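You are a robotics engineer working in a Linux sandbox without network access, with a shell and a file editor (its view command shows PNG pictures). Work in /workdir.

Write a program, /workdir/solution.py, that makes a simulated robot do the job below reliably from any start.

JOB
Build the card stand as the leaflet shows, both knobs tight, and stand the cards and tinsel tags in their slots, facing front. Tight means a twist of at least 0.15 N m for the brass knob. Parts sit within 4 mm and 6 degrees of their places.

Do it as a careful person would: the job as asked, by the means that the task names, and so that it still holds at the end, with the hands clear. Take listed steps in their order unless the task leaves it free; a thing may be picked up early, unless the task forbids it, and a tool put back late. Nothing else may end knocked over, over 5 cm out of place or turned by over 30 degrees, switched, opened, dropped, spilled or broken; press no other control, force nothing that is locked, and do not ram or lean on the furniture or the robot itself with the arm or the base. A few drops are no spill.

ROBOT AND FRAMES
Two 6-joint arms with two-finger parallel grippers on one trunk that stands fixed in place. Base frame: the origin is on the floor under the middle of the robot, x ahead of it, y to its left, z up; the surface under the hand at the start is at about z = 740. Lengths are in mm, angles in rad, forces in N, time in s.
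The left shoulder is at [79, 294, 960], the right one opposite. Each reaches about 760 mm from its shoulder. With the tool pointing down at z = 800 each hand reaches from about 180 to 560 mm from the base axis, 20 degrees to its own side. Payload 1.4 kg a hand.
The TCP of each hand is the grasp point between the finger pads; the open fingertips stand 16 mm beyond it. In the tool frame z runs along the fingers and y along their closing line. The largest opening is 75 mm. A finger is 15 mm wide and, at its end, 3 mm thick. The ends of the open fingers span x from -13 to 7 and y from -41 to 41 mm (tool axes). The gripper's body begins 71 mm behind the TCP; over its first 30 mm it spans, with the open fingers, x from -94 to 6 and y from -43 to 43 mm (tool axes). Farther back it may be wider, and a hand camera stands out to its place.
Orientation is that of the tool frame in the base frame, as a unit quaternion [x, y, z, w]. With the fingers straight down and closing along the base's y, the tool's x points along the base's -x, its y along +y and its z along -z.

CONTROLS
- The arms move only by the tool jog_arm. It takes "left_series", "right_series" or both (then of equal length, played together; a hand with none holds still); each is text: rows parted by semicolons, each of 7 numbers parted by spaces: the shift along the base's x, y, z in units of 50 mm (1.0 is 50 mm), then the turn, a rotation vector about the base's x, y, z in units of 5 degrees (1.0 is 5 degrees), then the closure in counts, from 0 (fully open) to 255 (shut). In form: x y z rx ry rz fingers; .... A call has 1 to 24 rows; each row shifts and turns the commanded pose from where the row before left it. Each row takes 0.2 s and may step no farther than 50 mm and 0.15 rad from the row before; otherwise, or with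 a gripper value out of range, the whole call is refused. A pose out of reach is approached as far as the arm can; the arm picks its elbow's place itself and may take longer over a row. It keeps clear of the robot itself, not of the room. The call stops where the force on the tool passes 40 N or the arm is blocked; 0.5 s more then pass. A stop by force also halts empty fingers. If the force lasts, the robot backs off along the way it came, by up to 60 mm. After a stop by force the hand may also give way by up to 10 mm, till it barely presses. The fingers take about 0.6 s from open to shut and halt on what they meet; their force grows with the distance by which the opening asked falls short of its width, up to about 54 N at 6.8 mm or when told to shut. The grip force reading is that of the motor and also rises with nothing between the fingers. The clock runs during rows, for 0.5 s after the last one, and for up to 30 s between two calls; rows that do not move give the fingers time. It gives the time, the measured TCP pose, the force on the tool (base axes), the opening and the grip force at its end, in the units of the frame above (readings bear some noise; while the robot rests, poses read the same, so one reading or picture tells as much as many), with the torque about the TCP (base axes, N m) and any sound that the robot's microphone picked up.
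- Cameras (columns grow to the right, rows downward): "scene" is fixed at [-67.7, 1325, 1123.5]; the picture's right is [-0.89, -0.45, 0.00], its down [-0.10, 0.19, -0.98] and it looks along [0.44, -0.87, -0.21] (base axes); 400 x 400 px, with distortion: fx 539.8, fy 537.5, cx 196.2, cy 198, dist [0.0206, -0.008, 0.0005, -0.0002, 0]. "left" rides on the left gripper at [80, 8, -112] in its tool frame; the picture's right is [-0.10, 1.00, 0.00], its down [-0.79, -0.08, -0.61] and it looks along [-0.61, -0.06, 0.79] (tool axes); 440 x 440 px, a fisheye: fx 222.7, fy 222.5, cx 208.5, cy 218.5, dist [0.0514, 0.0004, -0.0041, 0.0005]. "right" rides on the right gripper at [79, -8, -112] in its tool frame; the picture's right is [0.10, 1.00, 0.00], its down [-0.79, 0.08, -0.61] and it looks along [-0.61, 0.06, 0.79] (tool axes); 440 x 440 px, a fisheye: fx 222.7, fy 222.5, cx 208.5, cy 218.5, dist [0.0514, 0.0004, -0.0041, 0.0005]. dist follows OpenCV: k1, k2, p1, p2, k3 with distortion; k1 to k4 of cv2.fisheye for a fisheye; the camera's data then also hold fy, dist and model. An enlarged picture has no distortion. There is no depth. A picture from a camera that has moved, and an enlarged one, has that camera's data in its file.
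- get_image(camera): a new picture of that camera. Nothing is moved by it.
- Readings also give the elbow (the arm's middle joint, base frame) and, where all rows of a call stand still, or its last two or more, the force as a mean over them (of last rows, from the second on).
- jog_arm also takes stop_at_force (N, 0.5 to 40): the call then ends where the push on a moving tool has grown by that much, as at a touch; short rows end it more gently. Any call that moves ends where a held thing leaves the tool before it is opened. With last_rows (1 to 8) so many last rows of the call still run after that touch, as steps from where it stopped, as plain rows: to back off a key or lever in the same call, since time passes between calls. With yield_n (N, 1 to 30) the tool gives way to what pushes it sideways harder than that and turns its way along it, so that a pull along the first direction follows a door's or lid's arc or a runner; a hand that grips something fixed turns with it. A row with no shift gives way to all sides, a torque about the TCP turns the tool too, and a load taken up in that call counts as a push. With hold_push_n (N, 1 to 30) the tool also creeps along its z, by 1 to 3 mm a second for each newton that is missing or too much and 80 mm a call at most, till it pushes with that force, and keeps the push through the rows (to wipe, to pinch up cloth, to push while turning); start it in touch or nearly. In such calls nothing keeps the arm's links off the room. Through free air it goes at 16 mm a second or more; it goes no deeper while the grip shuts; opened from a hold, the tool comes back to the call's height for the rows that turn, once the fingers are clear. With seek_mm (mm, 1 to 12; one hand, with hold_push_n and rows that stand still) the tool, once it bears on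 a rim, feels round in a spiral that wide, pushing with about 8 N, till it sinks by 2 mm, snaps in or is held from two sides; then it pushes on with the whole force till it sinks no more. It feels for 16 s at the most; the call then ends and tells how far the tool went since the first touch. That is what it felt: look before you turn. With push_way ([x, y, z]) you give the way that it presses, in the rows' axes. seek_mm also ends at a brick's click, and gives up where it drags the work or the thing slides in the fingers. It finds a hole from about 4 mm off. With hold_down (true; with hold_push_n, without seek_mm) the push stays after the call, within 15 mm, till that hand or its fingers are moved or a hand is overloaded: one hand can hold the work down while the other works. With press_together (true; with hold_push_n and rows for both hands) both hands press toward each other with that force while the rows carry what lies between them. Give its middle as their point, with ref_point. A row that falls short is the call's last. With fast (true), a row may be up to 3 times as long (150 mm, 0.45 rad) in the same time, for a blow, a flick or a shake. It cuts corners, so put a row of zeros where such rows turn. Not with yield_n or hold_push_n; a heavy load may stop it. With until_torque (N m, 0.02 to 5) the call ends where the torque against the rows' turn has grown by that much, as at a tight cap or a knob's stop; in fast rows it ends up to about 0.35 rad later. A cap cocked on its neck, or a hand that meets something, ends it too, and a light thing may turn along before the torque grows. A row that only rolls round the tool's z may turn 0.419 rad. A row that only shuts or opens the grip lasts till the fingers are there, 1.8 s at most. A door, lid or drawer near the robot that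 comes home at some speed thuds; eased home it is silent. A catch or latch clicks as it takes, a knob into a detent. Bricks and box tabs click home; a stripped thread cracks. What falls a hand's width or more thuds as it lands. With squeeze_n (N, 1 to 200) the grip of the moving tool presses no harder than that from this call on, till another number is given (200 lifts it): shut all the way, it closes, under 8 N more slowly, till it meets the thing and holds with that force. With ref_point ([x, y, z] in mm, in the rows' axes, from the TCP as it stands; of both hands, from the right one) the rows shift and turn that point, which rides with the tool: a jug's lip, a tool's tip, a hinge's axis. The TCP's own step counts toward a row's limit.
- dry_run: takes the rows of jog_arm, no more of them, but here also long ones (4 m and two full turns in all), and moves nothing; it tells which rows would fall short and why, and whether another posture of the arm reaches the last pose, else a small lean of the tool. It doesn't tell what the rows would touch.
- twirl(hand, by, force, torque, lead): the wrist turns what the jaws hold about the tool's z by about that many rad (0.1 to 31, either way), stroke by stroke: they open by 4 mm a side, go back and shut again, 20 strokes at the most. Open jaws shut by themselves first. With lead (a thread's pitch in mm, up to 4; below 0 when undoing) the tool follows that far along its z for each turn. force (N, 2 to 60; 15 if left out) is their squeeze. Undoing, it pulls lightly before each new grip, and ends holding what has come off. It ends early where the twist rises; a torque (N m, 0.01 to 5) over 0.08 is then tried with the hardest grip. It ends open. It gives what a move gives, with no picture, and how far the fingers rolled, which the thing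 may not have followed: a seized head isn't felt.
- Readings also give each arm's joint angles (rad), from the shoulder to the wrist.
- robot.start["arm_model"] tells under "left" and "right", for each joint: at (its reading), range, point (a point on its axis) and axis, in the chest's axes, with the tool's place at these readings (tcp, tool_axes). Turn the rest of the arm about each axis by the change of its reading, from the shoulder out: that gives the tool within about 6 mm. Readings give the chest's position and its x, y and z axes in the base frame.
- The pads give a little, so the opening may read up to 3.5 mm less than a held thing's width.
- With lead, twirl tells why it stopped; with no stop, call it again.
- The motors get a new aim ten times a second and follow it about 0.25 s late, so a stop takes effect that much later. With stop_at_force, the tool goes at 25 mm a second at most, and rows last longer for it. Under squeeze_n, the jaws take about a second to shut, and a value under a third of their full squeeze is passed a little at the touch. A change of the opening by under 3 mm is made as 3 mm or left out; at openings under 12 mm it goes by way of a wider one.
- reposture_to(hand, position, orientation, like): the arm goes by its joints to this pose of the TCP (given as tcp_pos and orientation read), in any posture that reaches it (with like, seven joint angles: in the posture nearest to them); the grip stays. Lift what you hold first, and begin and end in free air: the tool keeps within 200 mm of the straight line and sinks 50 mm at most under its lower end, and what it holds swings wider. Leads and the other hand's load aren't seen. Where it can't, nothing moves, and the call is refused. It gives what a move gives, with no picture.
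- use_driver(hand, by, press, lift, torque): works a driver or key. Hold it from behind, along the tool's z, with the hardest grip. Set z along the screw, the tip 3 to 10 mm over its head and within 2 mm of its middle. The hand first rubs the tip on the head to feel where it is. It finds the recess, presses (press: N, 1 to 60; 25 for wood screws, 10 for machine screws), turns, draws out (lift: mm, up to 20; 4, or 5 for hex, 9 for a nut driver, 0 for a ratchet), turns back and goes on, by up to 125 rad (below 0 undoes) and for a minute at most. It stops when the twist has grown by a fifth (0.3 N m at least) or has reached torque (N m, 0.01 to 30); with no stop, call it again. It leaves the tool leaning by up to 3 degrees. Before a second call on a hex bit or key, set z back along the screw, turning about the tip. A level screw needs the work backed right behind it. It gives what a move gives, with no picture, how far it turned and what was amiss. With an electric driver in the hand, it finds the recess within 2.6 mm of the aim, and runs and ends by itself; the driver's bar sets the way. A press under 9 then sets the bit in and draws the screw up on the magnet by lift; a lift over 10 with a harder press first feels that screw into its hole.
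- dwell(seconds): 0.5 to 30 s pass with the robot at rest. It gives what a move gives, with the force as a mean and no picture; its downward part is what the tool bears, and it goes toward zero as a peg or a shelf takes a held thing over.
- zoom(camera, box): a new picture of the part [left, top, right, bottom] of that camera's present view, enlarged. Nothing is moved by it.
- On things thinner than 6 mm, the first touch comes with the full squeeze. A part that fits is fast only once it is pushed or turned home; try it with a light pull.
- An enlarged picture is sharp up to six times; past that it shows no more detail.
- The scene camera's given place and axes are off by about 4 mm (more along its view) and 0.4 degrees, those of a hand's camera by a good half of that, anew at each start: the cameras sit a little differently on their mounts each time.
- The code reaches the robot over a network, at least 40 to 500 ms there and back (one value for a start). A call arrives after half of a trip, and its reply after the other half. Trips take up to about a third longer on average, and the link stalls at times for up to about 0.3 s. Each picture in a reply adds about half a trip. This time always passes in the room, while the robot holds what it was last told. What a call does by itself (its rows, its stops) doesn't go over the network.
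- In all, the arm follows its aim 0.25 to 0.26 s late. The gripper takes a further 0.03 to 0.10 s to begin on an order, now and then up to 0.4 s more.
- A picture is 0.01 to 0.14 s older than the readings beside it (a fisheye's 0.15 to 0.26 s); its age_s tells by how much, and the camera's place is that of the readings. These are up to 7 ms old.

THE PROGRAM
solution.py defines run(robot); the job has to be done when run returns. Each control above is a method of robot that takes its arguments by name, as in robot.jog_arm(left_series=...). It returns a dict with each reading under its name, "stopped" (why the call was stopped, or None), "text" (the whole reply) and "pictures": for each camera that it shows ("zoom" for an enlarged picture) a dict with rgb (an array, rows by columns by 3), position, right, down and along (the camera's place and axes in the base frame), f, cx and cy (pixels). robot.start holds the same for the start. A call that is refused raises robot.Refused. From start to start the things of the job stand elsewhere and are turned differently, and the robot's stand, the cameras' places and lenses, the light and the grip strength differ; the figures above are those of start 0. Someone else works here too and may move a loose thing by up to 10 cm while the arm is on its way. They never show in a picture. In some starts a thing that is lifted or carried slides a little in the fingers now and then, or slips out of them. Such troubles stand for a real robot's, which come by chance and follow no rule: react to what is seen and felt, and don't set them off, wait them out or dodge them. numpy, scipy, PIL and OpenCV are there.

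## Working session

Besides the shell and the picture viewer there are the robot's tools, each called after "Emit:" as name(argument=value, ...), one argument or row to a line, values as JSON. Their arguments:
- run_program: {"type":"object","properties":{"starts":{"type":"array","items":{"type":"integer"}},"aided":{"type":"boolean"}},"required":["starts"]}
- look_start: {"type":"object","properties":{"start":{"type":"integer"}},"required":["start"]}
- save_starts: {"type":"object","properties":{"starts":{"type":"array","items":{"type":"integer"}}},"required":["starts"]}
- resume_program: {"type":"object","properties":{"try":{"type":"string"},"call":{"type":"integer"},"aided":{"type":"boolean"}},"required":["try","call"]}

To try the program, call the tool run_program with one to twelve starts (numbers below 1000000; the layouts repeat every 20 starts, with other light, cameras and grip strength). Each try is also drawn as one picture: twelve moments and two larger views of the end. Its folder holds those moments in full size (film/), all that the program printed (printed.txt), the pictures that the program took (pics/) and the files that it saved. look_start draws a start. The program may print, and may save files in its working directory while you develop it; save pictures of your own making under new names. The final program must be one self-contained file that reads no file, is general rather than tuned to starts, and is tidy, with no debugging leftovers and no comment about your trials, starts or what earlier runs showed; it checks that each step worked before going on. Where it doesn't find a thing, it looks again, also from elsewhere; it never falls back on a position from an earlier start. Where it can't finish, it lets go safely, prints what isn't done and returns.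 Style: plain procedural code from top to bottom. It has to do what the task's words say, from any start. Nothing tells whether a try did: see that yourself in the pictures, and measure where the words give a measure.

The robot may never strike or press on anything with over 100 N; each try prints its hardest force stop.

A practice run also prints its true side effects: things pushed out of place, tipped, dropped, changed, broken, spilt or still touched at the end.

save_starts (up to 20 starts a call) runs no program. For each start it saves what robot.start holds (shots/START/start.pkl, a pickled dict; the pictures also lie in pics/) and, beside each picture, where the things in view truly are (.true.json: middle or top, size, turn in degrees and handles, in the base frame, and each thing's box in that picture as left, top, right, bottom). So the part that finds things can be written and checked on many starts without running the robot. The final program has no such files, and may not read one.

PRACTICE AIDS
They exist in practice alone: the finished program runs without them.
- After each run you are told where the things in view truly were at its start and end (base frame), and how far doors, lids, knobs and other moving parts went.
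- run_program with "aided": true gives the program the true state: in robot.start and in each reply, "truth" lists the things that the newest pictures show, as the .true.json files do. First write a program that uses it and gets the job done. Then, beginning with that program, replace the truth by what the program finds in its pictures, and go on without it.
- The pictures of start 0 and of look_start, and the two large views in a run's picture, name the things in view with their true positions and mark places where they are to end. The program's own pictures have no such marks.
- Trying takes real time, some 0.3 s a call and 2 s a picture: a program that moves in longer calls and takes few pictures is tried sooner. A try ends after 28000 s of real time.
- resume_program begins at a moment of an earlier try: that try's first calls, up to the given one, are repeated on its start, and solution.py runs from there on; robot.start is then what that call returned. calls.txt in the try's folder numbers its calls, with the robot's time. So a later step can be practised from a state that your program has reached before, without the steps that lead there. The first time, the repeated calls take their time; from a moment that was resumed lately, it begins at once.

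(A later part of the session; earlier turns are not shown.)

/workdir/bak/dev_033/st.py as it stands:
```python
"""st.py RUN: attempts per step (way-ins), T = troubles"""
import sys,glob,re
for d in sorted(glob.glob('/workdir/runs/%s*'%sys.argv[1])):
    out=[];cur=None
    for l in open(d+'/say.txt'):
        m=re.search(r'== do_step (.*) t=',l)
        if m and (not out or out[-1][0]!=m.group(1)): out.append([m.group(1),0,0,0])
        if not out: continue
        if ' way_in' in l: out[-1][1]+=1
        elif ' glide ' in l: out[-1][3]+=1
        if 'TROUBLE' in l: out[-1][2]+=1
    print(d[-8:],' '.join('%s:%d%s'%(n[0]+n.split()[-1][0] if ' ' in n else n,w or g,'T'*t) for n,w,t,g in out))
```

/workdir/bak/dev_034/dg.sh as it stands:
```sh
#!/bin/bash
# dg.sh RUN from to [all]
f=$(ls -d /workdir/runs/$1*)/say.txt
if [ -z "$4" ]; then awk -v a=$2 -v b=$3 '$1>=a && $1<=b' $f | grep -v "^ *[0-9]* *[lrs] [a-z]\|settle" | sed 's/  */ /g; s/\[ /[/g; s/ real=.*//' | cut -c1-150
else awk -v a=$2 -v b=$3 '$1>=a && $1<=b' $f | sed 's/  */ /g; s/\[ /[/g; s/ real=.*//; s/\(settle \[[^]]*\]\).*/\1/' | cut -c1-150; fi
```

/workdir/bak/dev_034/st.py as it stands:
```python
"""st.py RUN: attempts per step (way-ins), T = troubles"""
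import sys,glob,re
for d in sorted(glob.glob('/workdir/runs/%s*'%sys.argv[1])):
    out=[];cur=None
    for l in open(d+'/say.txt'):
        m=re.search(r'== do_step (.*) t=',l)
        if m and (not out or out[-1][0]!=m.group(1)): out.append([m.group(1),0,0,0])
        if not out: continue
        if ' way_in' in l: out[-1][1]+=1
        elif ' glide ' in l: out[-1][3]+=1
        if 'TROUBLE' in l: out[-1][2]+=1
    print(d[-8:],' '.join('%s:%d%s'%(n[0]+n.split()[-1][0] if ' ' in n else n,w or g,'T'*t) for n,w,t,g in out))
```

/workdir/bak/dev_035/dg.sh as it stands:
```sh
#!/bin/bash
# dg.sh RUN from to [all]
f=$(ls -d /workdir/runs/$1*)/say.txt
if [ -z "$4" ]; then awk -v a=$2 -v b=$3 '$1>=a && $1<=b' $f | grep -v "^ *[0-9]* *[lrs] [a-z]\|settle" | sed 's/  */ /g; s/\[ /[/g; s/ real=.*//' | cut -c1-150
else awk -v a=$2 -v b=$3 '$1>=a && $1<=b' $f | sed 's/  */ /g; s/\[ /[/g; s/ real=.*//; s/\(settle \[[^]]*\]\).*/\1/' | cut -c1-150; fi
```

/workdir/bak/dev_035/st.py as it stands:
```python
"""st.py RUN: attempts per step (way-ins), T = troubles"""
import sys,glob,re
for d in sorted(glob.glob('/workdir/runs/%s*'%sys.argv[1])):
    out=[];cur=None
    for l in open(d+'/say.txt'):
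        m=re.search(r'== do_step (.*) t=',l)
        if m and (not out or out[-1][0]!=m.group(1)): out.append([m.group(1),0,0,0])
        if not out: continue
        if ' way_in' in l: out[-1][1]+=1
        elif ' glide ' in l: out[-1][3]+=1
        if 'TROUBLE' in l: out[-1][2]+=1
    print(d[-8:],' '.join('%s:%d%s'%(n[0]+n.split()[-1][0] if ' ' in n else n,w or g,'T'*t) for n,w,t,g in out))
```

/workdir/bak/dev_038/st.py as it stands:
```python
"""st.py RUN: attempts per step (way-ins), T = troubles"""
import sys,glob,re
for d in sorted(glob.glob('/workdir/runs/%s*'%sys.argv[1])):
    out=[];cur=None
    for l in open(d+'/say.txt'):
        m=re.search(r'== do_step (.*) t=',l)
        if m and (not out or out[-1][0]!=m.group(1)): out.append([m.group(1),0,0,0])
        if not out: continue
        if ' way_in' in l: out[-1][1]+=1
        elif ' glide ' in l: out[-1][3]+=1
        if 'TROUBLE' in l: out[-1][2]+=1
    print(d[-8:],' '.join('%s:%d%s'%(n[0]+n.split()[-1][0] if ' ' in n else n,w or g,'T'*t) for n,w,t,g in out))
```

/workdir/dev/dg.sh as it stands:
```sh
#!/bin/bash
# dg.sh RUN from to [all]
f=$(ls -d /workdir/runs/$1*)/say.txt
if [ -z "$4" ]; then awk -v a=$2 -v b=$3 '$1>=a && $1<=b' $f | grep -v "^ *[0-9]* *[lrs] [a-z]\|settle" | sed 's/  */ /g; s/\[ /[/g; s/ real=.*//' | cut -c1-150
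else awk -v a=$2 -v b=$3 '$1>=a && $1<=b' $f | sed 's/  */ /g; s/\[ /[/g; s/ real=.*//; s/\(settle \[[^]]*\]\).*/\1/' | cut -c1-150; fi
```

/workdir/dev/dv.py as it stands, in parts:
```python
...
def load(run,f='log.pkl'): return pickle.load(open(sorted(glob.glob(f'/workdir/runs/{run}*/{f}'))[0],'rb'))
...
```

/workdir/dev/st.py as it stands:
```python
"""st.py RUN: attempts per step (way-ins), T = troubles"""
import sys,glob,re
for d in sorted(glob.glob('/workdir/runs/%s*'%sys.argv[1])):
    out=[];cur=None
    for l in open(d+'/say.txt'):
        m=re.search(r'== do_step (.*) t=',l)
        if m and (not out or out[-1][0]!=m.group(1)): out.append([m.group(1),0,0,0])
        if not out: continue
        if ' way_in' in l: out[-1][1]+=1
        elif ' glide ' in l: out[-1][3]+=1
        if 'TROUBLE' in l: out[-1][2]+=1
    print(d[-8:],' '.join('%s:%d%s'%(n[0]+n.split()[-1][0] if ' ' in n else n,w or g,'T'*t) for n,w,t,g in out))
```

Emit:
run_program(
  starts=[95,96,97,98,99,100,103,104,105,106],
)

```text
start 95: the program ran to its end; ended at 2044 s after 933 calls; force stops 0; side effects: none; picture: runs/038_start95/film.png
truly, at the start (base frame, mm): stand base middle [546.0, 135.0, 768.0], turned -84.0 degrees; stepped side middle [350.0, -232.0, 804.0], turned -92.0 degrees; stepped side middle [430.0, -235.0, 804.0], turned -92.0 degrees; red rail middle [478.0, 449.0, 770.0], turned 0.0 degrees; green rail middle [523.0, 642.0, 753.0], turned 10.0 degrees; blue rail middle [478.0, 397.0, 770.0], turned 0.0 degrees; post middle [343.0, 216.0, 753.0], turned 85.0 degrees; post middle [387.0, 212.0, 753.0], turned 85.0 degrees; top bar middle [478.0, 501.0, 767.0], turned 0.0 degrees; tinsel tag middle [375.0, -110.0, 795.0], turned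 -92.0 degrees; tinsel tag middle [418.0, -112.0, 795.0], turned -92.0 degrees; tinsel tag middle [504.0, -115.0, 795.0], turned -92.0 degrees; tinsel tag middle [590.0, -119.0, 795.0], turned -92.0 degrees; tinsel tag middle [332.0, -108.0, 795.0], turned -92.0 degrees; tinsel tag middle [461.0, -113.0, 795.0], turned -92.0 degrees; tinsel tag middle [547.0, -117.0, 795.0], turned -92.0 degrees
truly, at the end (base frame, mm): stand base middle [575.0, 365.0, 768.0], turned -66.0 degrees; stepped side middle [510.0, 465.0, 806.0], turned 24.0 degrees; stepped side middle [608.0, 251.0, 806.0], turned 24.0 degrees; red rail middle [522.0, 344.0, 803.0], turned -65.0 degrees; green rail middle [559.0, 358.0, 825.0], turned -66.0 degrees; blue rail middle [595.0, 374.0, 863.0], turned -66.0 degrees; post middle [575.0, 528.0, 865.0], turned 23.0 degrees; post middle [696.0, 257.0, 865.0], turned -68.0 degrees; top bar middle [636.0, 392.0, 946.0], turned 114.0 degrees; tinsel tag middle [339.0, 166.0, 833.0], turned -88.0 degrees; tinsel tag middle [381.0, 167.0, 832.0], turned -88.0 degrees; tinsel tag middle [468.0, 171.0, 833.0], turned -88.0 degrees; tinsel tag middle [554.0, 174.0, 833.0], turned -88.0 degrees; tinsel tag middle [296.0, 157.0, 839.0], turned -87.0 degrees; tinsel tag middle [426.0, 170.0, 833.0], turned -88.0 degrees; tinsel tag middle [511.0, 173.0, 833.0], turned -88.0 degrees
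rack: the right hand does not get to its grip
tag 0: the tag 0 is not seen
tag 0: stopped in row 8 (left hand): the held thing left the tool; the commanded pose is now the measured one
tag 0: cannot find the base
tag 0: cannot find the base
tag 0: cannot find the base
tag 0: cannot find the base
tag 0: cannot find the base
tag 0: cannot find the base
rack: the rack is not where it was
rack: cannot find the base
rack: cannot find the base
rack: cannot find the base
rack: cannot find the base
rack: cannot find the base
rack: cannot find the base
rack: cannot find the base
Not done: tag 0, tag 3, tag 5, tag 1, tag 2, tag 4, tag 6, putting the rack back

start 96: the program ran to its end; ended at 2448 s after 1152 calls; force stops 0; side effects: none; picture: runs/038_start96/film.png
truly, at the start (base frame, mm): stand base middle [478.0, 71.0, 768.0], turned -86.0 degrees; stepped side middle [298.0, -334.0, 804.0], turned -91.0 degrees; stepped side middle [378.0, -335.0, 804.0], turned -91.0 degrees; red rail middle [419.0, 350.0, 770.0], turned -1.0 degrees; green rail middle [393.0, 490.0, 764.0], turned -12.0 degrees; blue rail middle [418.0, 298.0, 770.0], turned -1.0 degrees; post middle [250.0, 80.0, 753.0], turned 90.0 degrees; post middle [294.0, 81.0, 753.0], turned 90.0 degrees; top bar middle [419.0, 402.0, 767.0], turned -1.0 degrees; tinsel tag middle [321.0, -211.0, 795.0], turned -91.0 degrees; tinsel tag middle [363.0, -212.0, 795.0], turned -91.0 degrees; tinsel tag middle [449.0, -213.0, 795.0], turned -91.0 degrees; tinsel tag middle [535.0, -215.0, 795.0], turned -91.0 degrees; tinsel tag middle [277.0, -210.0, 795.0], turned -91.0 degrees; tinsel tag middle [407.0, -213.0, 795.0], turned -91.0 degrees; tinsel tag middle [492.0, -214.0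, 795.0], turned -91.0 degrees
truly, at the end (base frame, mm): stand base middle [449.0, 71.0, 768.0], turned -89.0 degrees; stepped side middle [430.0, 189.0, 806.0], turned 1.0 degrees; stepped side middle [432.0, -47.0, 806.0], turned 1.0 degrees; red rail middle [390.0, 71.0, 787.0], turned -89.0 degrees; green rail middle [431.0, 71.0, 825.0], turned -89.0 degrees; blue rail middle [470.0, 72.0, 863.0], turned -89.0 degrees; post middle [513.0, 221.0, 865.0], turned -90.0 degrees; post middle [516.0, -76.0, 865.0], turned -1.0 degrees; top bar middle [515.0, 72.0, 946.0], turned -90.0 degrees; tinsel tag middle [317.0, -212.0, 795.0], turned -91.0 degrees; tinsel tag middle [359.0, -213.0, 795.0], turned -91.0 degrees; tinsel tag middle [445.0, -214.0, 795.0], turned -91.0 degrees; tinsel tag middle [531.0, -215.0, 795.0], turned -91.0 degrees; tinsel tag middle [273.0, -212.0, 795.0], turned -91.0 degrees; tinsel tag middle [402.0, -213.0, 795.0], turned -91.0 degrees; tinsel tag middle [488.0, -215.0, 795.0], turned -91.0 degrees
winter card: the winter card does not go in
winter card: the place for the winter card is not seen
winter card: the place for the winter card is not seen
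winter card: the place for the winter card is not seen
winter card: the winter card does not go in
winter card: the winter card does not go in
winter card: the winter card does not go in
winter card: the winter card does not go in
Not done: winter card, navy card, yellow card, tag 0, tag 3, tag 5, tag 1, tag 2, tag 4, tag 6

start 97: the program ran to its end; ended at 2931 s after 1147 calls; force stops 0; side effects: none; picture: runs/038_start97/film.png
truly, at the start (base frame, mm): stand base middle [519.0, -41.0, 768.0], turned -103.0 degrees; stepped side middle [343.0, -437.0, 804.0], turned -90.0 degrees; stepped side middle [423.0, -436.0, 804.0], turned -90.0 degrees; red rail middle [478.0, 249.0, 770.0], turned 0.0 degrees; green rail middle [478.0, 353.0, 770.0], turned 0.0 degrees; blue rail middle [478.0, 197.0, 770.0], turned 0.0 degrees; post middle [305.0, -4.0, 753.0], turned 92.0 degrees; post middle [349.0, -2.0, 753.0], turned 92.0 degrees; top bar middle [478.0, 301.0, 767.0], turned 0.0 degrees; tinsel tag middle [363.0, -314.0, 795.0], turned -90.0 degrees; tinsel tag middle [406.0, -313.0, 795.0], turned -90.0 degrees; tinsel tag middle [492.0, -313.0, 795.0], turned -90.0 degrees; tinsel tag middle [578.0, -313.0, 795.0], turned -90.0 degrees; tinsel tag middle [320.0, -314.0, 795.0], turned -90.0 degrees; tinsel tag middle [449.0, -313.0, 795.0], turned -90.0 degrees; tinsel tag middle [535.0, -313.0, 795.0], turned -90.0 degrees
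truly, at the end (base frame, mm): stand base middle [473.0, -44.0, 768.0], turned -91.0 degrees; stepped side middle [457.0, 75.0, 806.0], turned -1.0 degrees; stepped side middle [453.0, -161.0, 806.0], turned -1.0 degrees; red rail middle [415.0, -43.0, 787.0], turned -91.0 degrees; green rail middle [455.0, -44.0, 825.0], turned -91.0 degrees; blue rail middle [495.0, -44.0, 863.0], turned -91.0 degrees; post middle [542.0, 103.0, 865.0], turned -93.0 degrees; post middle [536.0, -193.0, 865.0], turned -3.0 degrees; top bar middle [538.0, -46.0, 946.0], turned -91.0 degrees; tinsel tag middle [410.0, 76.0, 835.0], turned -91.0 degrees; tinsel tag middle [409.0, -3.0, 835.0], turned -91.0 degrees; tinsel tag middle [408.0, -83.0, 835.0], turned -91.0 degrees; tinsel tag middle [409.0, -161.0, 835.0], turned -91.0 degrees; tinsel tag middle [450.0, 35.0, 873.0], turned -91.0 degrees; tinsel tag middle [448.0, -43.0, 873.0], turned -91.0 degrees; tinsel tag middle [447.0, -122.0, 873.0], turned -91.0 degrees
blue rail: the blue rail does not go in
The stand is built and all cards and tags are in.

start 98: the program ran to its end; ended at 1997 s after 955 calls; force stops 0; side effects: none; picture: runs/038_start98/film.png
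truly, at the start (base frame, mm): stand base middle [437.0, 104.0, 768.0], turned -88.0 degrees; stepped side middle [238.0, -275.0, 804.0], turned -94.0 degrees; stepped side middle [318.0, -280.0, 804.0], turned -94.0 degrees; red rail middle [375.0, 399.0, 770.0], turned 3.0 degrees; green rail middle [369.0, 503.0, 770.0], turned 3.0 degrees; blue rail middle [378.0, 347.0, 770.0], turned 3.0 degrees; post middle [222.0, 133.0, 753.0], turned 90.0 degrees; post middle [266.0, 133.0, 753.0], turned 90.0 degrees; top bar middle [372.0, 451.0, 767.0], turned 3.0 degrees; tinsel tag middle [267.0, -153.0, 795.0], turned -94.0 degrees; tinsel tag middle [310.0, -156.0, 795.0], turned -94.0 degrees; tinsel tag middle [396.0, -162.0, 795.0], turned -94.0 degrees; tinsel tag middle [482.0, -168.0, 795.0], turned -94.0 degrees; tinsel tag middle [224.0, -150.0, 795.0], turned -94.0 degrees; tinsel tag middle [353.0, -159.0, 795.0], turned -94.0 degrees; tinsel tag middle [439.0, -165.0, 795.0], turned -94.0 degrees
truly, at the end (base frame, mm): stand base middle [437.0, 104.0, 768.0], turned -88.0 degrees; stepped side middle [415.0, 221.0, 806.0], turned 2.0 degrees; stepped side middle [424.0, -15.0, 806.0], turned 2.0 degrees; red rail middle [379.0, 101.0, 787.0], turned -88.0 degrees; green rail middle [419.0, 103.0, 825.0], turned -88.0 degrees; blue rail middle [459.0, 105.0, 863.0], turned -88.0 degrees; post middle [497.0, 254.0, 865.0], turned -89.0 degrees; post middle [509.0, -41.0, 865.0], turned 1.0 degrees; top bar middle [504.0, 106.0, 946.0], turned 92.0 degrees; tinsel tag middle [267.0, -153.0, 795.0], turned -94.0 degrees; tinsel tag middle [310.0, -156.0, 795.0], turned -94.0 degrees; tinsel tag middle [396.0, -162.0, 795.0], turned -94.0 degrees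; tinsel tag middle [482.0, -168.0, 795.0], turned -94.0 degrees; tinsel tag middle [224.0, -150.0, 795.0], turned -94.0 degrees; tinsel tag middle [353.0, -159.0, 795.0], turned -94.0 degrees; tinsel tag middle [439.0, -165.0, 795.0], turned -94.0 degrees
navy card: the navy card does not go in
navy card: the navy card does not go in
navy card: the navy card does not go in
navy card: the navy card does not sit right
navy card: no grip on the navy card
navy card: no grip on the navy card
navy card: no grip on the navy card
navy card: no grip on the navy card
Not done: navy card, yellow card, tag 0, tag 3, tag 5, tag 1, tag 2, tag 4, tag 6

start 99: the program ran to its end; ended at 2243 s after 1068 calls; force stops 0; side effects: none; picture: runs/038_start99/film.png
truly, at the start (base frame, mm): stand base middle [407.0, -16.0, 768.0], turned -95.0 degrees; stepped side middle [261.0, -392.0, 804.0], turned -88.0 degrees; stepped side middle [341.0, -389.0, 804.0], turned -88.0 degrees; red rail middle [378.0, 289.0, 770.0], turned -9.0 degrees; green rail middle [404.0, 471.0, 764.0], turned -156.0 degrees; blue rail middle [370.0, 237.0, 770.0], turned -9.0 degrees; post middle [199.0, 35.0, 753.0], turned 87.0 degrees; post middle [243.0, 32.0, 753.0], turned 87.0 degrees; top bar middle [386.0, 340.0, 767.0], turned -9.0 degrees; tinsel tag middle [276.0, -268.0, 795.0], turned -88.0 degrees; tinsel tag middle [319.0, -266.0, 795.0], turned -88.0 degrees; tinsel tag middle [405.0, -263.0, 795.0], turned -88.0 degrees; tinsel tag middle [491.0, -259.0, 795.0], turned -88.0 degrees; tinsel tag middle [233.0, -270.0, 795.0], turned -88.0 degrees; tinsel tag middle [362.0, -265.0, 795.0], turned -88.0 degrees; tinsel tag middle [448.0, -261.0, 795.0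], turned -88.0 degrees
truly, at the end (base frame, mm): stand base middle [407.0, -16.0, 768.0], turned -95.0 degrees; stepped side middle [398.0, 103.0, 806.0], turned -4.0 degrees; stepped side middle [379.0, -133.0, 806.0], turned -4.0 degrees; red rail middle [349.0, -12.0, 787.0], turned -94.0 degrees; green rail middle [388.0, -15.0, 825.0], turned 85.0 degrees; blue rail middle [429.0, -17.0, 863.0], turned 86.0 degrees; post middle [484.0, 126.0, 865.0], turned -96.0 degrees; post middle [461.0, -169.0, 865.0], turned -7.0 degrees; top bar middle [472.0, -23.0, 946.0], turned -95.0 degrees; tinsel tag middle [352.0, 107.0, 835.0], turned -94.0 degrees; tinsel tag middle [345.0, 27.0, 835.0], turned -94.0 degrees; tinsel tag middle [339.0, -52.0, 835.0], turned -94.0 degrees; tinsel tag middle [333.0, -129.0, 835.0], turned -94.0 degrees; tinsel tag middle [388.0, 64.0, 873.0], turned -95.0 degrees; tinsel tag middle [382.0, -14.0, 873.0], turned -95.0 degrees; tinsel tag middle [376.0, -94.0, 873.0], turned -95.0 degrees
blue rail: stopped in row 4 (left hand): the held thing left the tool; the commanded pose is now the measured one
blue rail: the left hand does not get to its grip
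blue rail: the left hand does not get to its grip
blue rail: the left hand does not get to its grip
rack: the right hand does not get to its grip
The stand is built and all cards and tags are in.

start 100: the program ran to its end; ended at 2721 s after 1148 calls; force stops 0; side effects: none; picture: runs/038_start100/film.png
truly, at the start (base frame, mm): stand base middle [522.0, 12.0, 768.0], turned -99.0 degrees; stepped side middle [323.0, -377.0, 804.0], turned -93.0 degrees; stepped side middle [403.0, -382.0, 804.0], turned -93.0 degrees; red rail middle [466.0, 295.0, 770.0], turned -1.0 degrees; green rail middle [444.0, 491.0, 759.0], turned 40.0 degrees; blue rail middle [346.0, 83.0, 773.0], turned -101.0 degrees; post middle [298.0, 29.0, 753.0], turned 170.0 degrees; post middle [342.0, 28.0, 753.0], turned -176.0 degrees; top bar middle [467.0, 347.0, 767.0], turned -1.0 degrees; tinsel tag middle [350.0, -255.0, 795.0], turned -93.0 degrees; tinsel tag middle [393.0, -258.0, 795.0], turned -93.0 degrees; tinsel tag middle [479.0, -263.0, 795.0], turned -93.0 degrees; tinsel tag middle [565.0, -268.0, 795.0], turned -93.0 degrees; tinsel tag middle [307.0, -253.0, 795.0], turned -93.0 degrees; tinsel tag middle [436.0, -260.0, 795.0], turned -93.0 degrees; tinsel tag middle [522.0, -265.0, 795.0], turned -93.0 degrees
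truly, at the end (base frame, mm): stand base middle [463.0, 12.0, 768.0], turned -91.0 degrees; stepped side middle [447.0, 130.0, 806.0], turned -1.0 degrees; stepped side middle [444.0, -106.0, 806.0], turned -1.0 degrees; red rail middle [406.0, 13.0, 787.0], turned -91.0 degrees; green rail middle [446.0, 12.0, 825.0], turned -91.0 degrees; blue rail middle [486.0, 12.0, 863.0], turned -91.0 degrees; post middle [531.0, 159.0, 865.0], turned -92.0 degrees; post middle [528.0, -137.0, 865.0], turned -2.0 degrees; top bar middle [530.0, 12.0, 946.0], turned -91.0 degrees; tinsel tag middle [400.0, 132.0, 835.0], turned -91.0 degrees; tinsel tag middle [400.0, 53.0, 835.0], turned -91.0 degrees; tinsel tag middle [399.0, -26.0, 835.0], turned -91.0 degrees; tinsel tag middle [398.0, -106.0, 835.0], turned -91.0 degrees; tinsel tag middle [440.0, 90.0, 873.0], turned -91.0 degrees; tinsel tag middle [439.0, 12.0, 873.0], turned -91.0 degrees; tinsel tag middle [439.0, -68.0, 873.0], turned -91.0 degrees
rack: the right hand does not get to its grip
winter card: the winter card does not go in
tag 6: the tag 6 does not go in
The stand is built and all cards and tags are in.

start 103: the program ran to its end; ended at 3113 s after 1224 calls; force stops 0; side effects: none; picture: runs/038_start103/film.png
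truly, at the start (base frame, mm): stand base middle [578.0, 101.0, 768.0], turned -81.0 degrees; stepped side middle [393.0, -288.0, 804.0], turned -90.0 degrees; stepped side middle [473.0, -288.0, 804.0], turned -90.0 degrees; red rail middle [533.0, 398.0, 770.0], turned 2.0 degrees; green rail middle [529.0, 502.0, 770.0], turned 2.0 degrees; blue rail middle [570.0, 359.0, 770.0], turned 1.0 degrees; post middle [341.0, 133.0, 753.0], turned 88.0 degrees; post middle [385.0, 132.0, 753.0], turned 88.0 degrees; top bar middle [531.0, 450.0, 767.0], turned 2.0 degrees; tinsel tag middle [413.0, -165.0, 795.0], turned -90.0 degrees; tinsel tag middle [456.0, -165.0, 795.0], turned -90.0 degrees; tinsel tag middle [542.0, -165.0, 795.0], turned -90.0 degrees; tinsel tag middle [628.0, -165.0, 795.0], turned -90.0 degrees; tinsel tag middle [370.0, -165.0, 795.0], turned -90.0 degrees; tinsel tag middle [499.0, -165.0, 795.0], turned -90.0 degrees; tinsel tag middle [585.0, -165.0, 795.0], turned -90.0 degrees
truly, at the end (base frame, mm): stand base middle [492.0, 98.0, 768.0], turned -90.0 degrees; stepped side middle [474.0, 216.0, 806.0], turned 0.0 degrees; stepped side middle [475.0, -20.0, 806.0], turned 0.0 degrees; red rail middle [434.0, 97.0, 787.0], turned -90.0 degrees; green rail middle [474.0, 98.0, 825.0], turned -90.0 degrees; blue rail middle [514.0, 98.0, 863.0], turned -90.0 degrees; post middle [557.0, 247.0, 865.0], turned -91.0 degrees; post middle [559.0, -49.0, 865.0], turned -2.0 degrees; top bar middle [558.0, 98.0, 946.0], turned -90.0 degrees; tinsel tag middle [427.0, 216.0, 835.0], turned -90.0 degrees; tinsel tag middle [428.0, 137.0, 835.0], turned -90.0 degrees; tinsel tag middle [428.0, 58.0, 835.0], turned -90.0 degrees; tinsel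 tag middle [428.0, -21.0, 835.0], turned -90.0 degrees; tinsel tag middle [468.0, 177.0, 873.0], turned -90.0 degrees; tinsel tag middle [468.0, 98.0, 873.0], turned -90.0 degrees; tinsel tag middle [468.0, 19.0, 873.0], turned -90.0 degrees
side 0: the base does not slide
red rail: the left hand does not get to its grip
rack: the right hand does not get to its grip
rack: the rack does not slide
The stand is built and all cards and tags are in.

start 104: the program ran to its end; ended at 192 s after 101 calls; force stops 0; side effects: none; picture: runs/038_start104/film.png
truly, at the start (base frame, mm): stand base middle [547.0, 47.0, 768.0], turned -88.0 degrees; stepped side middle [347.0, -341.0, 804.0], turned -89.0 degrees; stepped side middle [427.0, -340.0, 804.0], turned -89.0 degrees; red rail middle [456.0, 350.0, 770.0], turned -3.0 degrees; green rail middle [462.0, 454.0, 770.0], turned -3.0 degrees; blue rail middle [453.0, 298.0, 770.0], turned -3.0 degrees; post middle [353.0, 119.0, 753.0], turned 87.0 degrees; post middle [397.0, 117.0, 753.0], turned 87.0 degrees; top bar middle [459.0, 402.0, 767.0], turned -3.0 degrees; tinsel tag middle [364.0, -218.0, 795.0], turned -89.0 degrees; tinsel tag middle [407.0, -217.0, 795.0], turned -89.0 degrees; tinsel tag middle [493.0, -215.0, 795.0], turned -89.0 degrees; tinsel tag middle [579.0, -213.0, 795.0], turned -89.0 degrees; tinsel tag middle [321.0, -219.0, 795.0], turned -89.0 degrees; tinsel tag middle [450.0, -216.0, 795.0], turned -89.0 degrees; tinsel tag middle [536.0, -214.0, 795.0], turned -89.0 degrees
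truly, at the end (base frame, mm): stand base middle [483.0, 49.0, 768.0], turned -91.0 degrees; stepped side middle [469.0, 167.0, 806.0], turned -1.0 degrees; stepped side middle [357.0, -358.0, 765.0], turned -87.0 degrees; red rail middle [456.0, 350.0, 770.0], turned -3.0 degrees; green rail middle [462.0, 454.0, 770.0], turned -3.0 degrees; blue rail middle [453.0, 298.0, 770.0], turned -3.0 degrees; post middle [323.0, 120.0, 753.0], turned 99.0 degrees; post middle [366.0, 119.0, 753.0], turned 99.0 degrees; top bar middle [459.0, 402.0, 767.0], turned -3.0 degrees; tinsel tag middle [364.0, -218.0, 795.0], turned -89.0 degrees; tinsel tag middle [407.0, -217.0, 795.0], turned -89.0 degrees; tinsel tag middle [493.0, -215.0, 795.0], turned -89.0 degrees; tinsel tag middle [579.0, -213.0, 795.0], turned -89.0 degrees; tinsel tag middle [321.0, -219.0, 795.0], turned -89.0 degrees; tinsel tag middle [450.0, -216.0, 795.0], turned -89.0 degrees; tinsel tag middle [536.0, -214.0, 795.0], turned -89.0 degrees
side 1: stopped in row 5 (right hand): the held thing left the tool; the commanded pose is now the measured one
side 1: no grip on the side 1
side 1: no grip on the side 1
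side 1: no grip on the side 1
side 1: no grip on the side 1
side 1: no grip on the side 1
side 1: no grip on the side 1
side 1: no grip on the side 1
Not done: side 1, red rail, green rail, blue rail, post 0, post 1, bar, knob 0, knob 1, winter card, navy card, yellow card, tag 0, tag 3, tag 5, tag 1, tag 2, tag 4, tag 6

start 105: the program ran to its end; ended at 2282 s after 1056 calls; force stops 0; side effects: none; picture: runs/038_start105/film.png
truly, at the start (base frame, mm): stand base middle [424.0, 97.0, 768.0], turned -89.0 degrees; stepped side middle [232.0, -286.0, 804.0], turned -91.0 degrees; stepped side middle [312.0, -288.0, 804.0], turned -91.0 degrees; red rail middle [364.0, 405.0, 770.0], turned 2.0 degrees; green rail middle [360.0, 509.0, 770.0], turned 2.0 degrees; blue rail middle [366.0, 353.0, 770.0], turned 2.0 degrees; post middle [233.0, 131.0, 753.0], turned 84.0 degrees; post middle [277.0, 126.0, 753.0], turned 84.0 degrees; top bar middle [362.0, 457.0, 767.0], turned 2.0 degrees; tinsel tag middle [254.0, -164.0, 795.0], turned -91.0 degrees; tinsel tag middle [297.0, -164.0, 795.0], turned -91.0 degrees; tinsel tag middle [383.0, -166.0, 795.0], turned -91.0 degrees; tinsel tag middle [469.0, -167.0, 795.0], turned -91.0 degrees; tinsel tag middle [211.0, -163.0, 795.0], turned -91.0 degrees; tinsel tag middle [340.0, -165.0, 795.0], turned -91.0 degrees; tinsel tag middle [426.0, -166.0, 795.0], turned -91.0 degrees
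truly, at the end (base frame, mm): stand base middle [424.0, 97.0, 768.0], turned -89.0 degrees; stepped side middle [404.0, 215.0, 806.0], turned 1.0 degrees; stepped side middle [409.0, -21.0, 806.0], turned 1.0 degrees; red rail middle [366.0, 95.0, 787.0], turned -89.0 degrees; green rail middle [406.0, 96.0, 825.0], turned -89.0 degrees; blue rail middle [446.0, 97.0, 863.0], turned -89.0 degrees; post middle [487.0, 247.0, 865.0], turned 0.0 degrees; post middle [494.0, -49.0, 865.0], turned 0.0 degrees; top bar middle [490.0, 99.0, 946.0], turned -89.0 degrees; tinsel tag middle [362.0, 214.0, 836.0], turned -89.0 degrees; tinsel tag middle [364.0, 134.0, 836.0], turned -89.0 degrees; tinsel tag middle [365.0, 56.0, 836.0], turned -89.0 degrees; tinsel tag middle [367.0, -23.0, 836.0], turned -89.0 degrees; tinsel tag middle [398.0, 176.0, 873.0], turned -89.0 degrees; tinsel tag middle [400.0, 97.0, 873.0], turned -89.0 degrees; tinsel tag middle [402.0, 17.0, 873.0], turned -89.0 degrees
red rail: stopped in row 6 (left hand): the held thing left the tool; the commanded pose is now the measured one
green rail: stopped in row 5 (left hand): the held thing left the tool; the commanded pose is now the measured one
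The stand is built and all cards and tags are in.

start 106: the program ran to its end; ended at 917 s after 426 calls; force stops 0; side effects: none; picture: runs/038_start106/film.png
truly, at the start (base frame, mm): stand base middle [545.0, 35.0, 768.0], turned -86.0 degrees; stepped side middle [325.0, -337.0, 804.0], turned -92.0 degrees; stepped side middle [405.0, -340.0, 804.0], turned -92.0 degrees; red rail middle [482.0, 345.0, 770.0], turned 10.0 degrees; green rail middle [489.0, 468.0, 770.0], turned -160.0 degrees; blue rail middle [491.0, 294.0, 770.0], turned 10.0 degrees; post middle [331.0, 113.0, 753.0], turned 78.0 degrees; post middle [374.0, 103.0, 753.0], turned 78.0 degrees; top bar middle [473.0, 397.0, 767.0], turned 10.0 degrees; tinsel tag middle [350.0, -215.0, 795.0], turned -92.0 degrees; tinsel tag middle [393.0, -216.0, 795.0], turned -92.0 degrees; tinsel tag middle [479.0, -219.0, 795.0], turned -92.0 degrees; tinsel tag middle [565.0, -223.0, 795.0], turned -92.0 degrees; tinsel tag middle [307.0, -213.0, 795.0], turned -92.0 degrees; tinsel tag middle [436.0, -218.0, 795.0], turned -92.0 degrees; tinsel tag middle [522.0, -221.0, 795.0], turned -92.0 degrees
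truly, at the end (base frame, mm): stand base middle [483.0, 35.0, 768.0], turned -90.0 degrees; stepped side middle [466.0, 153.0, 806.0], turned 0.0 degrees; stepped side middle [464.0, -83.0, 806.0], turned 0.0 degrees; red rail middle [424.0, 36.0, 787.0], turned -90.0 degrees; green rail middle [464.0, 35.0, 825.0], turned 90.0 degrees; blue rail middle [504.0, 34.0, 863.0], turned -90.0 degrees; post middle [550.0, 182.0, 865.0], turned -90.0 degrees; post middle [548.0, -114.0, 865.0], turned 0.0 degrees; top bar middle [548.0, 33.0, 946.0], turned -90.0 degrees; tinsel tag middle [350.0, -215.0, 795.0], turned -92.0 degrees; tinsel tag middle [393.0, -216.0, 795.0], turned -92.0 degrees; tinsel tag middle [479.0, -219.0, 795.0], turned -92.0 degrees; tinsel tag middle [565.0, -223.0, 795.0], turned -92.0 degrees; tinsel tag middle [307.0, -213.0, 795.0], turned -92.0 degrees; tinsel tag middle [436.0, -218.0, 795.0], turned -92.0 degrees; tinsel tag middle [522.0, -221.0, 795.0], turned -92.0 degrees
knob 0: stopped in row 6 (left hand): the held thing left the tool; the commanded pose is now the measured one
knob 0: the knob 0 is not where it was
knob 0: the knob 0 is not where it was
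knob 0: no grip on the knob 0
knob 0: no grip on the knob 0
knob 0: no grip on the knob 0
knob 0: no grip on the knob 0
knob 0: the knob 0 is not where it was
Not done: knob 0, knob 1, winter card, navy card, yellow card, tag 0, tag 3, tag 5, tag 1, tag 2, tag 4, tag 6
```

```bash
cd /workdir/dev; python3 st.py 038; grep -n "TROUBLE\|STOPPED" ../runs/038_start95/say.txt | cut -d: -f2- | cut -c1-110 | head -6
```

```text
start100 s0:3 s1:3 rr:2 gr:2 br:2 p0:8 p1:4 rr:0 gr:0 br:0 bar:3 k0:1 k1:1T wc:24T nc:15 yc:7 t0:3 t3:3 t5:7 t1:3 t2:3 t4:3 t6:15T wc:0 nc:0 yc:0 t0:0 t3:0 t5:0 t1:0 t2:0 t4:0 t6:0
start103 s0:3 s1:3 rr:2T gr:7 br:6 p0:7 p1:4 rr:0 gr:0 br:0 bar:5 k0:6 k1:4T wc:21 nc:5 yc:3 t0:6 t3:3 t5:11 t1:3 t2:5 t4:3 t6:3 wc:0 nc:0 yc:0 t0:0 t3:0 t5:0 t1:0 t2:0 t4:0 t6:0T
start104 s0:3 s1:0TTTTTTTT
start105 s0:3 s1:5 rr:3T gr:2T br:3 p0:4 p1:4 rr:0 gr:0 br:0 bar:3 k0:4 k1:2 wc:17 nc:3 yc:5 t0:8 t3:3 t5:3 t1:8 t2:7 t4:3 t6:5 wc:0 nc:0 yc:0 t0:0 t3:0 t5:0 t1:0 t2:0 t4:0 t6:0
start106 s0:3 s1:3 rr:6 gr:8 br:2 p0:4 p1:8 rr:0 gr:0 br:0 bar:3 k0:0TTTTTTTT
_start95 s0:3 s1:3 rr:3 gr:2 br:3 p0:4 p1:4 rr:0 gr:0 br:0 bar:5 k0:2 k1:2T wc:3 nc:3 yc:3 t0:0TTTTTTTTTTTTTTTT
_start96 s0:3 s1:3 rr:3 gr:2 br:3 p0:4 p1:4 rr:0 gr:0 br:0 bar:5 k0:2 k1:2 wc:96TTTTTTTT
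_start97 s0:5 s1:3 rr:11 gr:2 br:39T p0:4 p1:4 rr:0 gr:0 br:0 bar:3 k0:1 k1:2 wc:4 nc:11 yc:5 t0:3 t3:5 t5:3 t1:5 t2:3 t4:5 t6:3 wc:0 nc:5 yc:0 t0:0 t3:0 t5:0 t1:0 t2:0 t4:0 t6:0
_start98 s0:3 s1:3 rr:2 gr:3 br:2 p0:4 p1:4 rr:0 gr:0 br:0 bar:3 k0:2 k1:2 wc:4 nc:56TTTTTTTT
_start99 s0:3 s1:5 rr:2 gr:2 br:3TTTT p0:7 p1:4 rr:0 gr:0 br:0 bar:3 k0:3 k1:1 wc:3 nc:9 yc:3 t0:3 t3:3 t5:5 t1:4 t2:5 t4:3 t6:9 wc:0 nc:0 yc:0 t0:0 t3:0 t5:0 t1:0 t2:0 t4:0 t6:0T
 659 TROUBLE rack the right hand does not get to its grip
 794 TROUBLE tag 0 the tag 0 is not seen
 801 STOPPED stopped in row 8 (left hand): the held thing left the tool; the commanded pose is now the measure
 801 TROUBLE tag 0 stopped in row 8 (left hand): the held thing left the tool; the commanded pose is now the m
 810 TROUBLE tag 0 cannot find the base
 820 TROUBLE tag 0 cannot find the base
```

View /workdir/runs/038_start95/film.png

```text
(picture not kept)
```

```bash
cd /workdir/dev; ./dg.sh 038_start95 776 803 all | cut -c1-130; cat > /tmp/j.py <<'E'
import pickle,numpy as np,sys
L=pickle.load(open('/workdir/runs/%s/log.pkl'%sys.argv[1],'rb')); h=sys.argv[4]
for c,n,kw,r in L:
    if int(sys.argv[2])<=c<=int(sys.argv[3]) and n=='jog_arm' and h+'_series' in kw: print(c,len(kw[h+'_series'].split(';')),r[h+'_tcp_pos'],'F',r[h+'_contact_force'],'T',r[h+'_wrist_torque'],r[h+'_width'], r['text'].split('sound')[-1][:70].replace('\n',' ') if 'sound' in r['text'] else '')
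E
cp /tmp/j.py lg.py; python3 lg.py 038_start95 778 803 left; cat p7_grips.py | sed -n 1,62p
```

```text
 776 glide [0.6 -75.3 7.7 | -0.5 -0.3 -0.3] [7.7 6.4] [-4.4, -1.5, -1.7]
 777 glide [1.0 -1.3 0.8 | -0.2 -0.1 -0.1] [1.1 0.5] [-1.4, -1.3, 1.3]
 778 r blue rail m0.78 w30.8 c0.25 [0.7 0.0 -0.2 | -0.1 0.2 -0.1] 
 778 r yellow card m0.70 w 8.3 c0.68 [-0.0 -0.3 0.1 | -0.1 -0.0 0.0] 
 779 l blue rail m1.00 w21.0 c0.87 [0.3 -0.1 0.0 | -0.0 -0.1 0.0] 
 779 l yellow card m0.99 w24.2 c0.79 [0.1 -0.0 0.7 | 0.2 0.1 0.0] 
 779 seated? yellow card [0.4 -1.5 1.6 | -0.1 -0.1 0.1] [1.8 1.5]
 783 l blue rail m0.93 w22.4 c0.88 [0.4 -0.1 0.1 | -0.0 -0.1 0.1] 
 783 l yellow card m1.00 w26.9 c0.77 [0.0 -0.1 -1.4 | 0.3 0.8 0.1] 
 783 seated? yellow card [0.4 -1.6 0.2 | 0.2 0.7 0.2] [0. 0.5]
 783 == do_step tag 0 t=1619
 786 l rack m0.82 w108.4 c0.70 [0.3 0.5 -0.7 | 0.4 -1.2 -0.4] 
 786 l tag 0 m0.79 w16.0 c0.53 [0.8 -0.3 0.7 | 0.0 -1.2 -0.1] 
 786 close_on left tag 0 pad [0. 0. 87.] z [0. -0.3 -1. ]
 787 settle [-2.6 0.1 -1.3 | 0.0 -0.2 0.0]
 788 settle [-0.4 0.8 0.4 | 0.2 0.0 0.0]
 790 == insert left tag 0 t=1636
 793 l green rail m0.29 w34.1 c0.03 [-1.4 -0.1 0.1 | -0.0 0.0 -0.2] BAD
 793 l tag 0 m0.24 w15.5 c0.10 [0.8 -0.5 -0.5 | -0.2 -0.3 -0.5] BAD
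 794 r green rail m0.23 w27.9 c0.01 [-0.9 -0.3 -0.7 | -0.0 0.1 0.0] BAD
 794 r tag 0 m0.18 w35.2 c0.17 [0.6 -5.7 -4.3 | -0.2 0.2 0.1] BAD
 794 TROUBLE tag 0 the tag 0 is not seen
 795 l tag 0 m0.26 w23.1 c0.12 [-0.1 1.4 0.6 | 0.5 0.1 0.5] BAD
 795 refind base
 797 l base m0.25 w222.3 c0.29 [-8.9 2.7 -0.1 | 0.1 0.0 0.8] BAD
 800 l base m0.25 w201.0 c0.63 [1.4 -4.4 0.2 | -0.0 0.0 -1.9] BAD
 801 STOPPED stopped in row 8 (left hand): the held thing left the tool; the commanded pose is now the measured one
 801 TROUBLE tag 0 stopped in row 8 (left hand): the held thing left the tool; the commanded pose is now the measured one
 801 refind base
 803 l base m0.22 w197.4 c0.41 [13.1 -3.1 1.9 | -0.2 -0.3 3.1] BAD
785 11 [227.6, -97.2, 882.0] F [-0.9, 2.8, -0.7] T [0.01, 0.0, 0.03] 22.3 
787 10 [223.8, -95.5, 879.6] F [1.5, -1.1, 1.3] T [0.01, 0.05, -0.03] 22.3 
788 14 [224.2, -108.6, 841.3] F [0.0, 0.2, 0.3] T [-0.03, 0.05, -0.01] 22.3 
789 1 [225.2, -108.8, 841.3] F [0.5, 0.5, 1.7] T [0.03, 0.03, -0.08] 1.6 
790 5 [223.9, -106.6, 852.6] F [-0.3, 1.9, -7.7] T [-0.12, 0.2, -0.01] 1.6 
791 12 [423.6, 176.5, 925.1] F [-6.7, -4.2, -10.0] T [-0.51, 0.86, -1.58] 7.8 
796 9 [368.6, 204.8, 931.4] F [3.4, -5.6, -5.8] T [-0.8, 0.23, -2.22] 14.3 
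799 11 [378.5, 58.6, 990.1] F [3.1, -7.5, -4.2] T [-1.71, -0.85, -2.64] 19.3 
801 10 [296.9, 419.0, 1004.2] F [1.9, -0.3, 1.9] T [-0.06, -0.02, 0.05] 0.0 
802 8 [399.9, 224.6, 908.4] F [0.2, -0.2, 0.8] T [0.0, 0.04, -0.03] 0.0 


# ---------------------------------------------------------------- choosing grips

HANDOVER_COST, PICK_SLACKS = 7.0, (20, 14, 10)


def pad_places(kind):
    """Where the middle of the pads may lie on a part, (y, z), and what speaks against it."""
    half, top = MODELS[kind]["high"][1:]
    if kind == "post":
        return [(y, z, 0.9 * y + abs(z - 110) / 40) for y in (0, 3, 5, 7, 9) for z in (80, 110, 150)]
    if kind == "knob":
        return [(0, 14.5, 0)]
    if kind == "side":
        return [(-8, 56, 0), (-40, 94, 1), (-46, 60, 1.5), (-46, 25, 2), (40, 18, 2), (0, 18, 2)]
    if kind in BEAMS:
        return [(y, top - 12, max(abs(y) / 25, abs(y) / 5 - 16)) for y in range(-150, 151, 30)]
    if "tag" in kind:
        places = [(0, 87, 0), (0, 91, 1.5), (13, 86, 0.3), (14, 90, 1.8), (27, 78, 1.2), (27, 14, 2)]
    else:
        places = [(y, top - down, y / 35 + cost) for y in (0, half / 2, half - 14) for down, cost in ((14, 0), (8, 1.5))]
        places += [(half - 14, top * part, 2) for part in (0.7, 0.45, 0.15)]
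    return places + [(-y, z, cost) for y, z, cost in places if y]


def twins(kind):
    """The turns that leave a part as it is."""
    return [turn_z(a) for a in range(0, 360, 180 if kind in BEAMS else {"post": 90, "knob": 20}.get(kind, 360))]


def make_grip(kind, pose, width, cost=0.0, number=-1):
    """A grip: the tool's pose in the part, the width held, a cost, and how far back the fingers stand clear."""
    back = 36.0
    while gap(blocks_of([(hand_model(0), pose @ shift(0, 0, -back))]), MODELS[kind]["blocks"]) < 16:
        back += 6
    return SimpleNamespace(pose=pose, width=width, cost=cost, number=number, back=shift(0, 0, -back))


@lru_cache(maxsize=None)
def grips_of(kind):
    """The grips by a part's faces."""
    model, grips = MODELS[kind], []
    for y, z, cost in pad_places(kind):
        faces = [(shift(0, y, z), 2 * model["high"][0])]
        if kind in BEAMS:
            faces.append((shift(0, y, model["high"][2] / 2) @ turn_y(90), model["high"][2]))
        for (middle, width), angle, flip in product(faces, range(-180, 180, 15), (90, -90)):
            pose = middle @ turn_x(angle) @ turn_z(flip) @ turn_y(180) @ inv(PAD)
            hand = blocks_of([(hand_model(round(width + 4)), pose)])
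            if gap(hand[:4], model["blocks"]) > 12 and gap(hand[4:], model["blocks"]) > 1:
                grips.append(make_grip(kind, pose, width, cost, len(grips)))
    return grips


def options(kind, pose, rise, grips, hands=HANDS, swings=(), askew=0, leeway=0):
    """The ways in which an arm can reach a part at a pose, lift it, back off from it and swing it about its axis;
    cheapest first. A hand that stands askew about that axis rolls the part as it shuts."""
    found = []
    for grip, twin, hand in product(grips, twins(kind), hands):
        tool = pose @ turn_z(askew) @ twin @ grip.pose
        if tool[2, 2] > 0.2:
```

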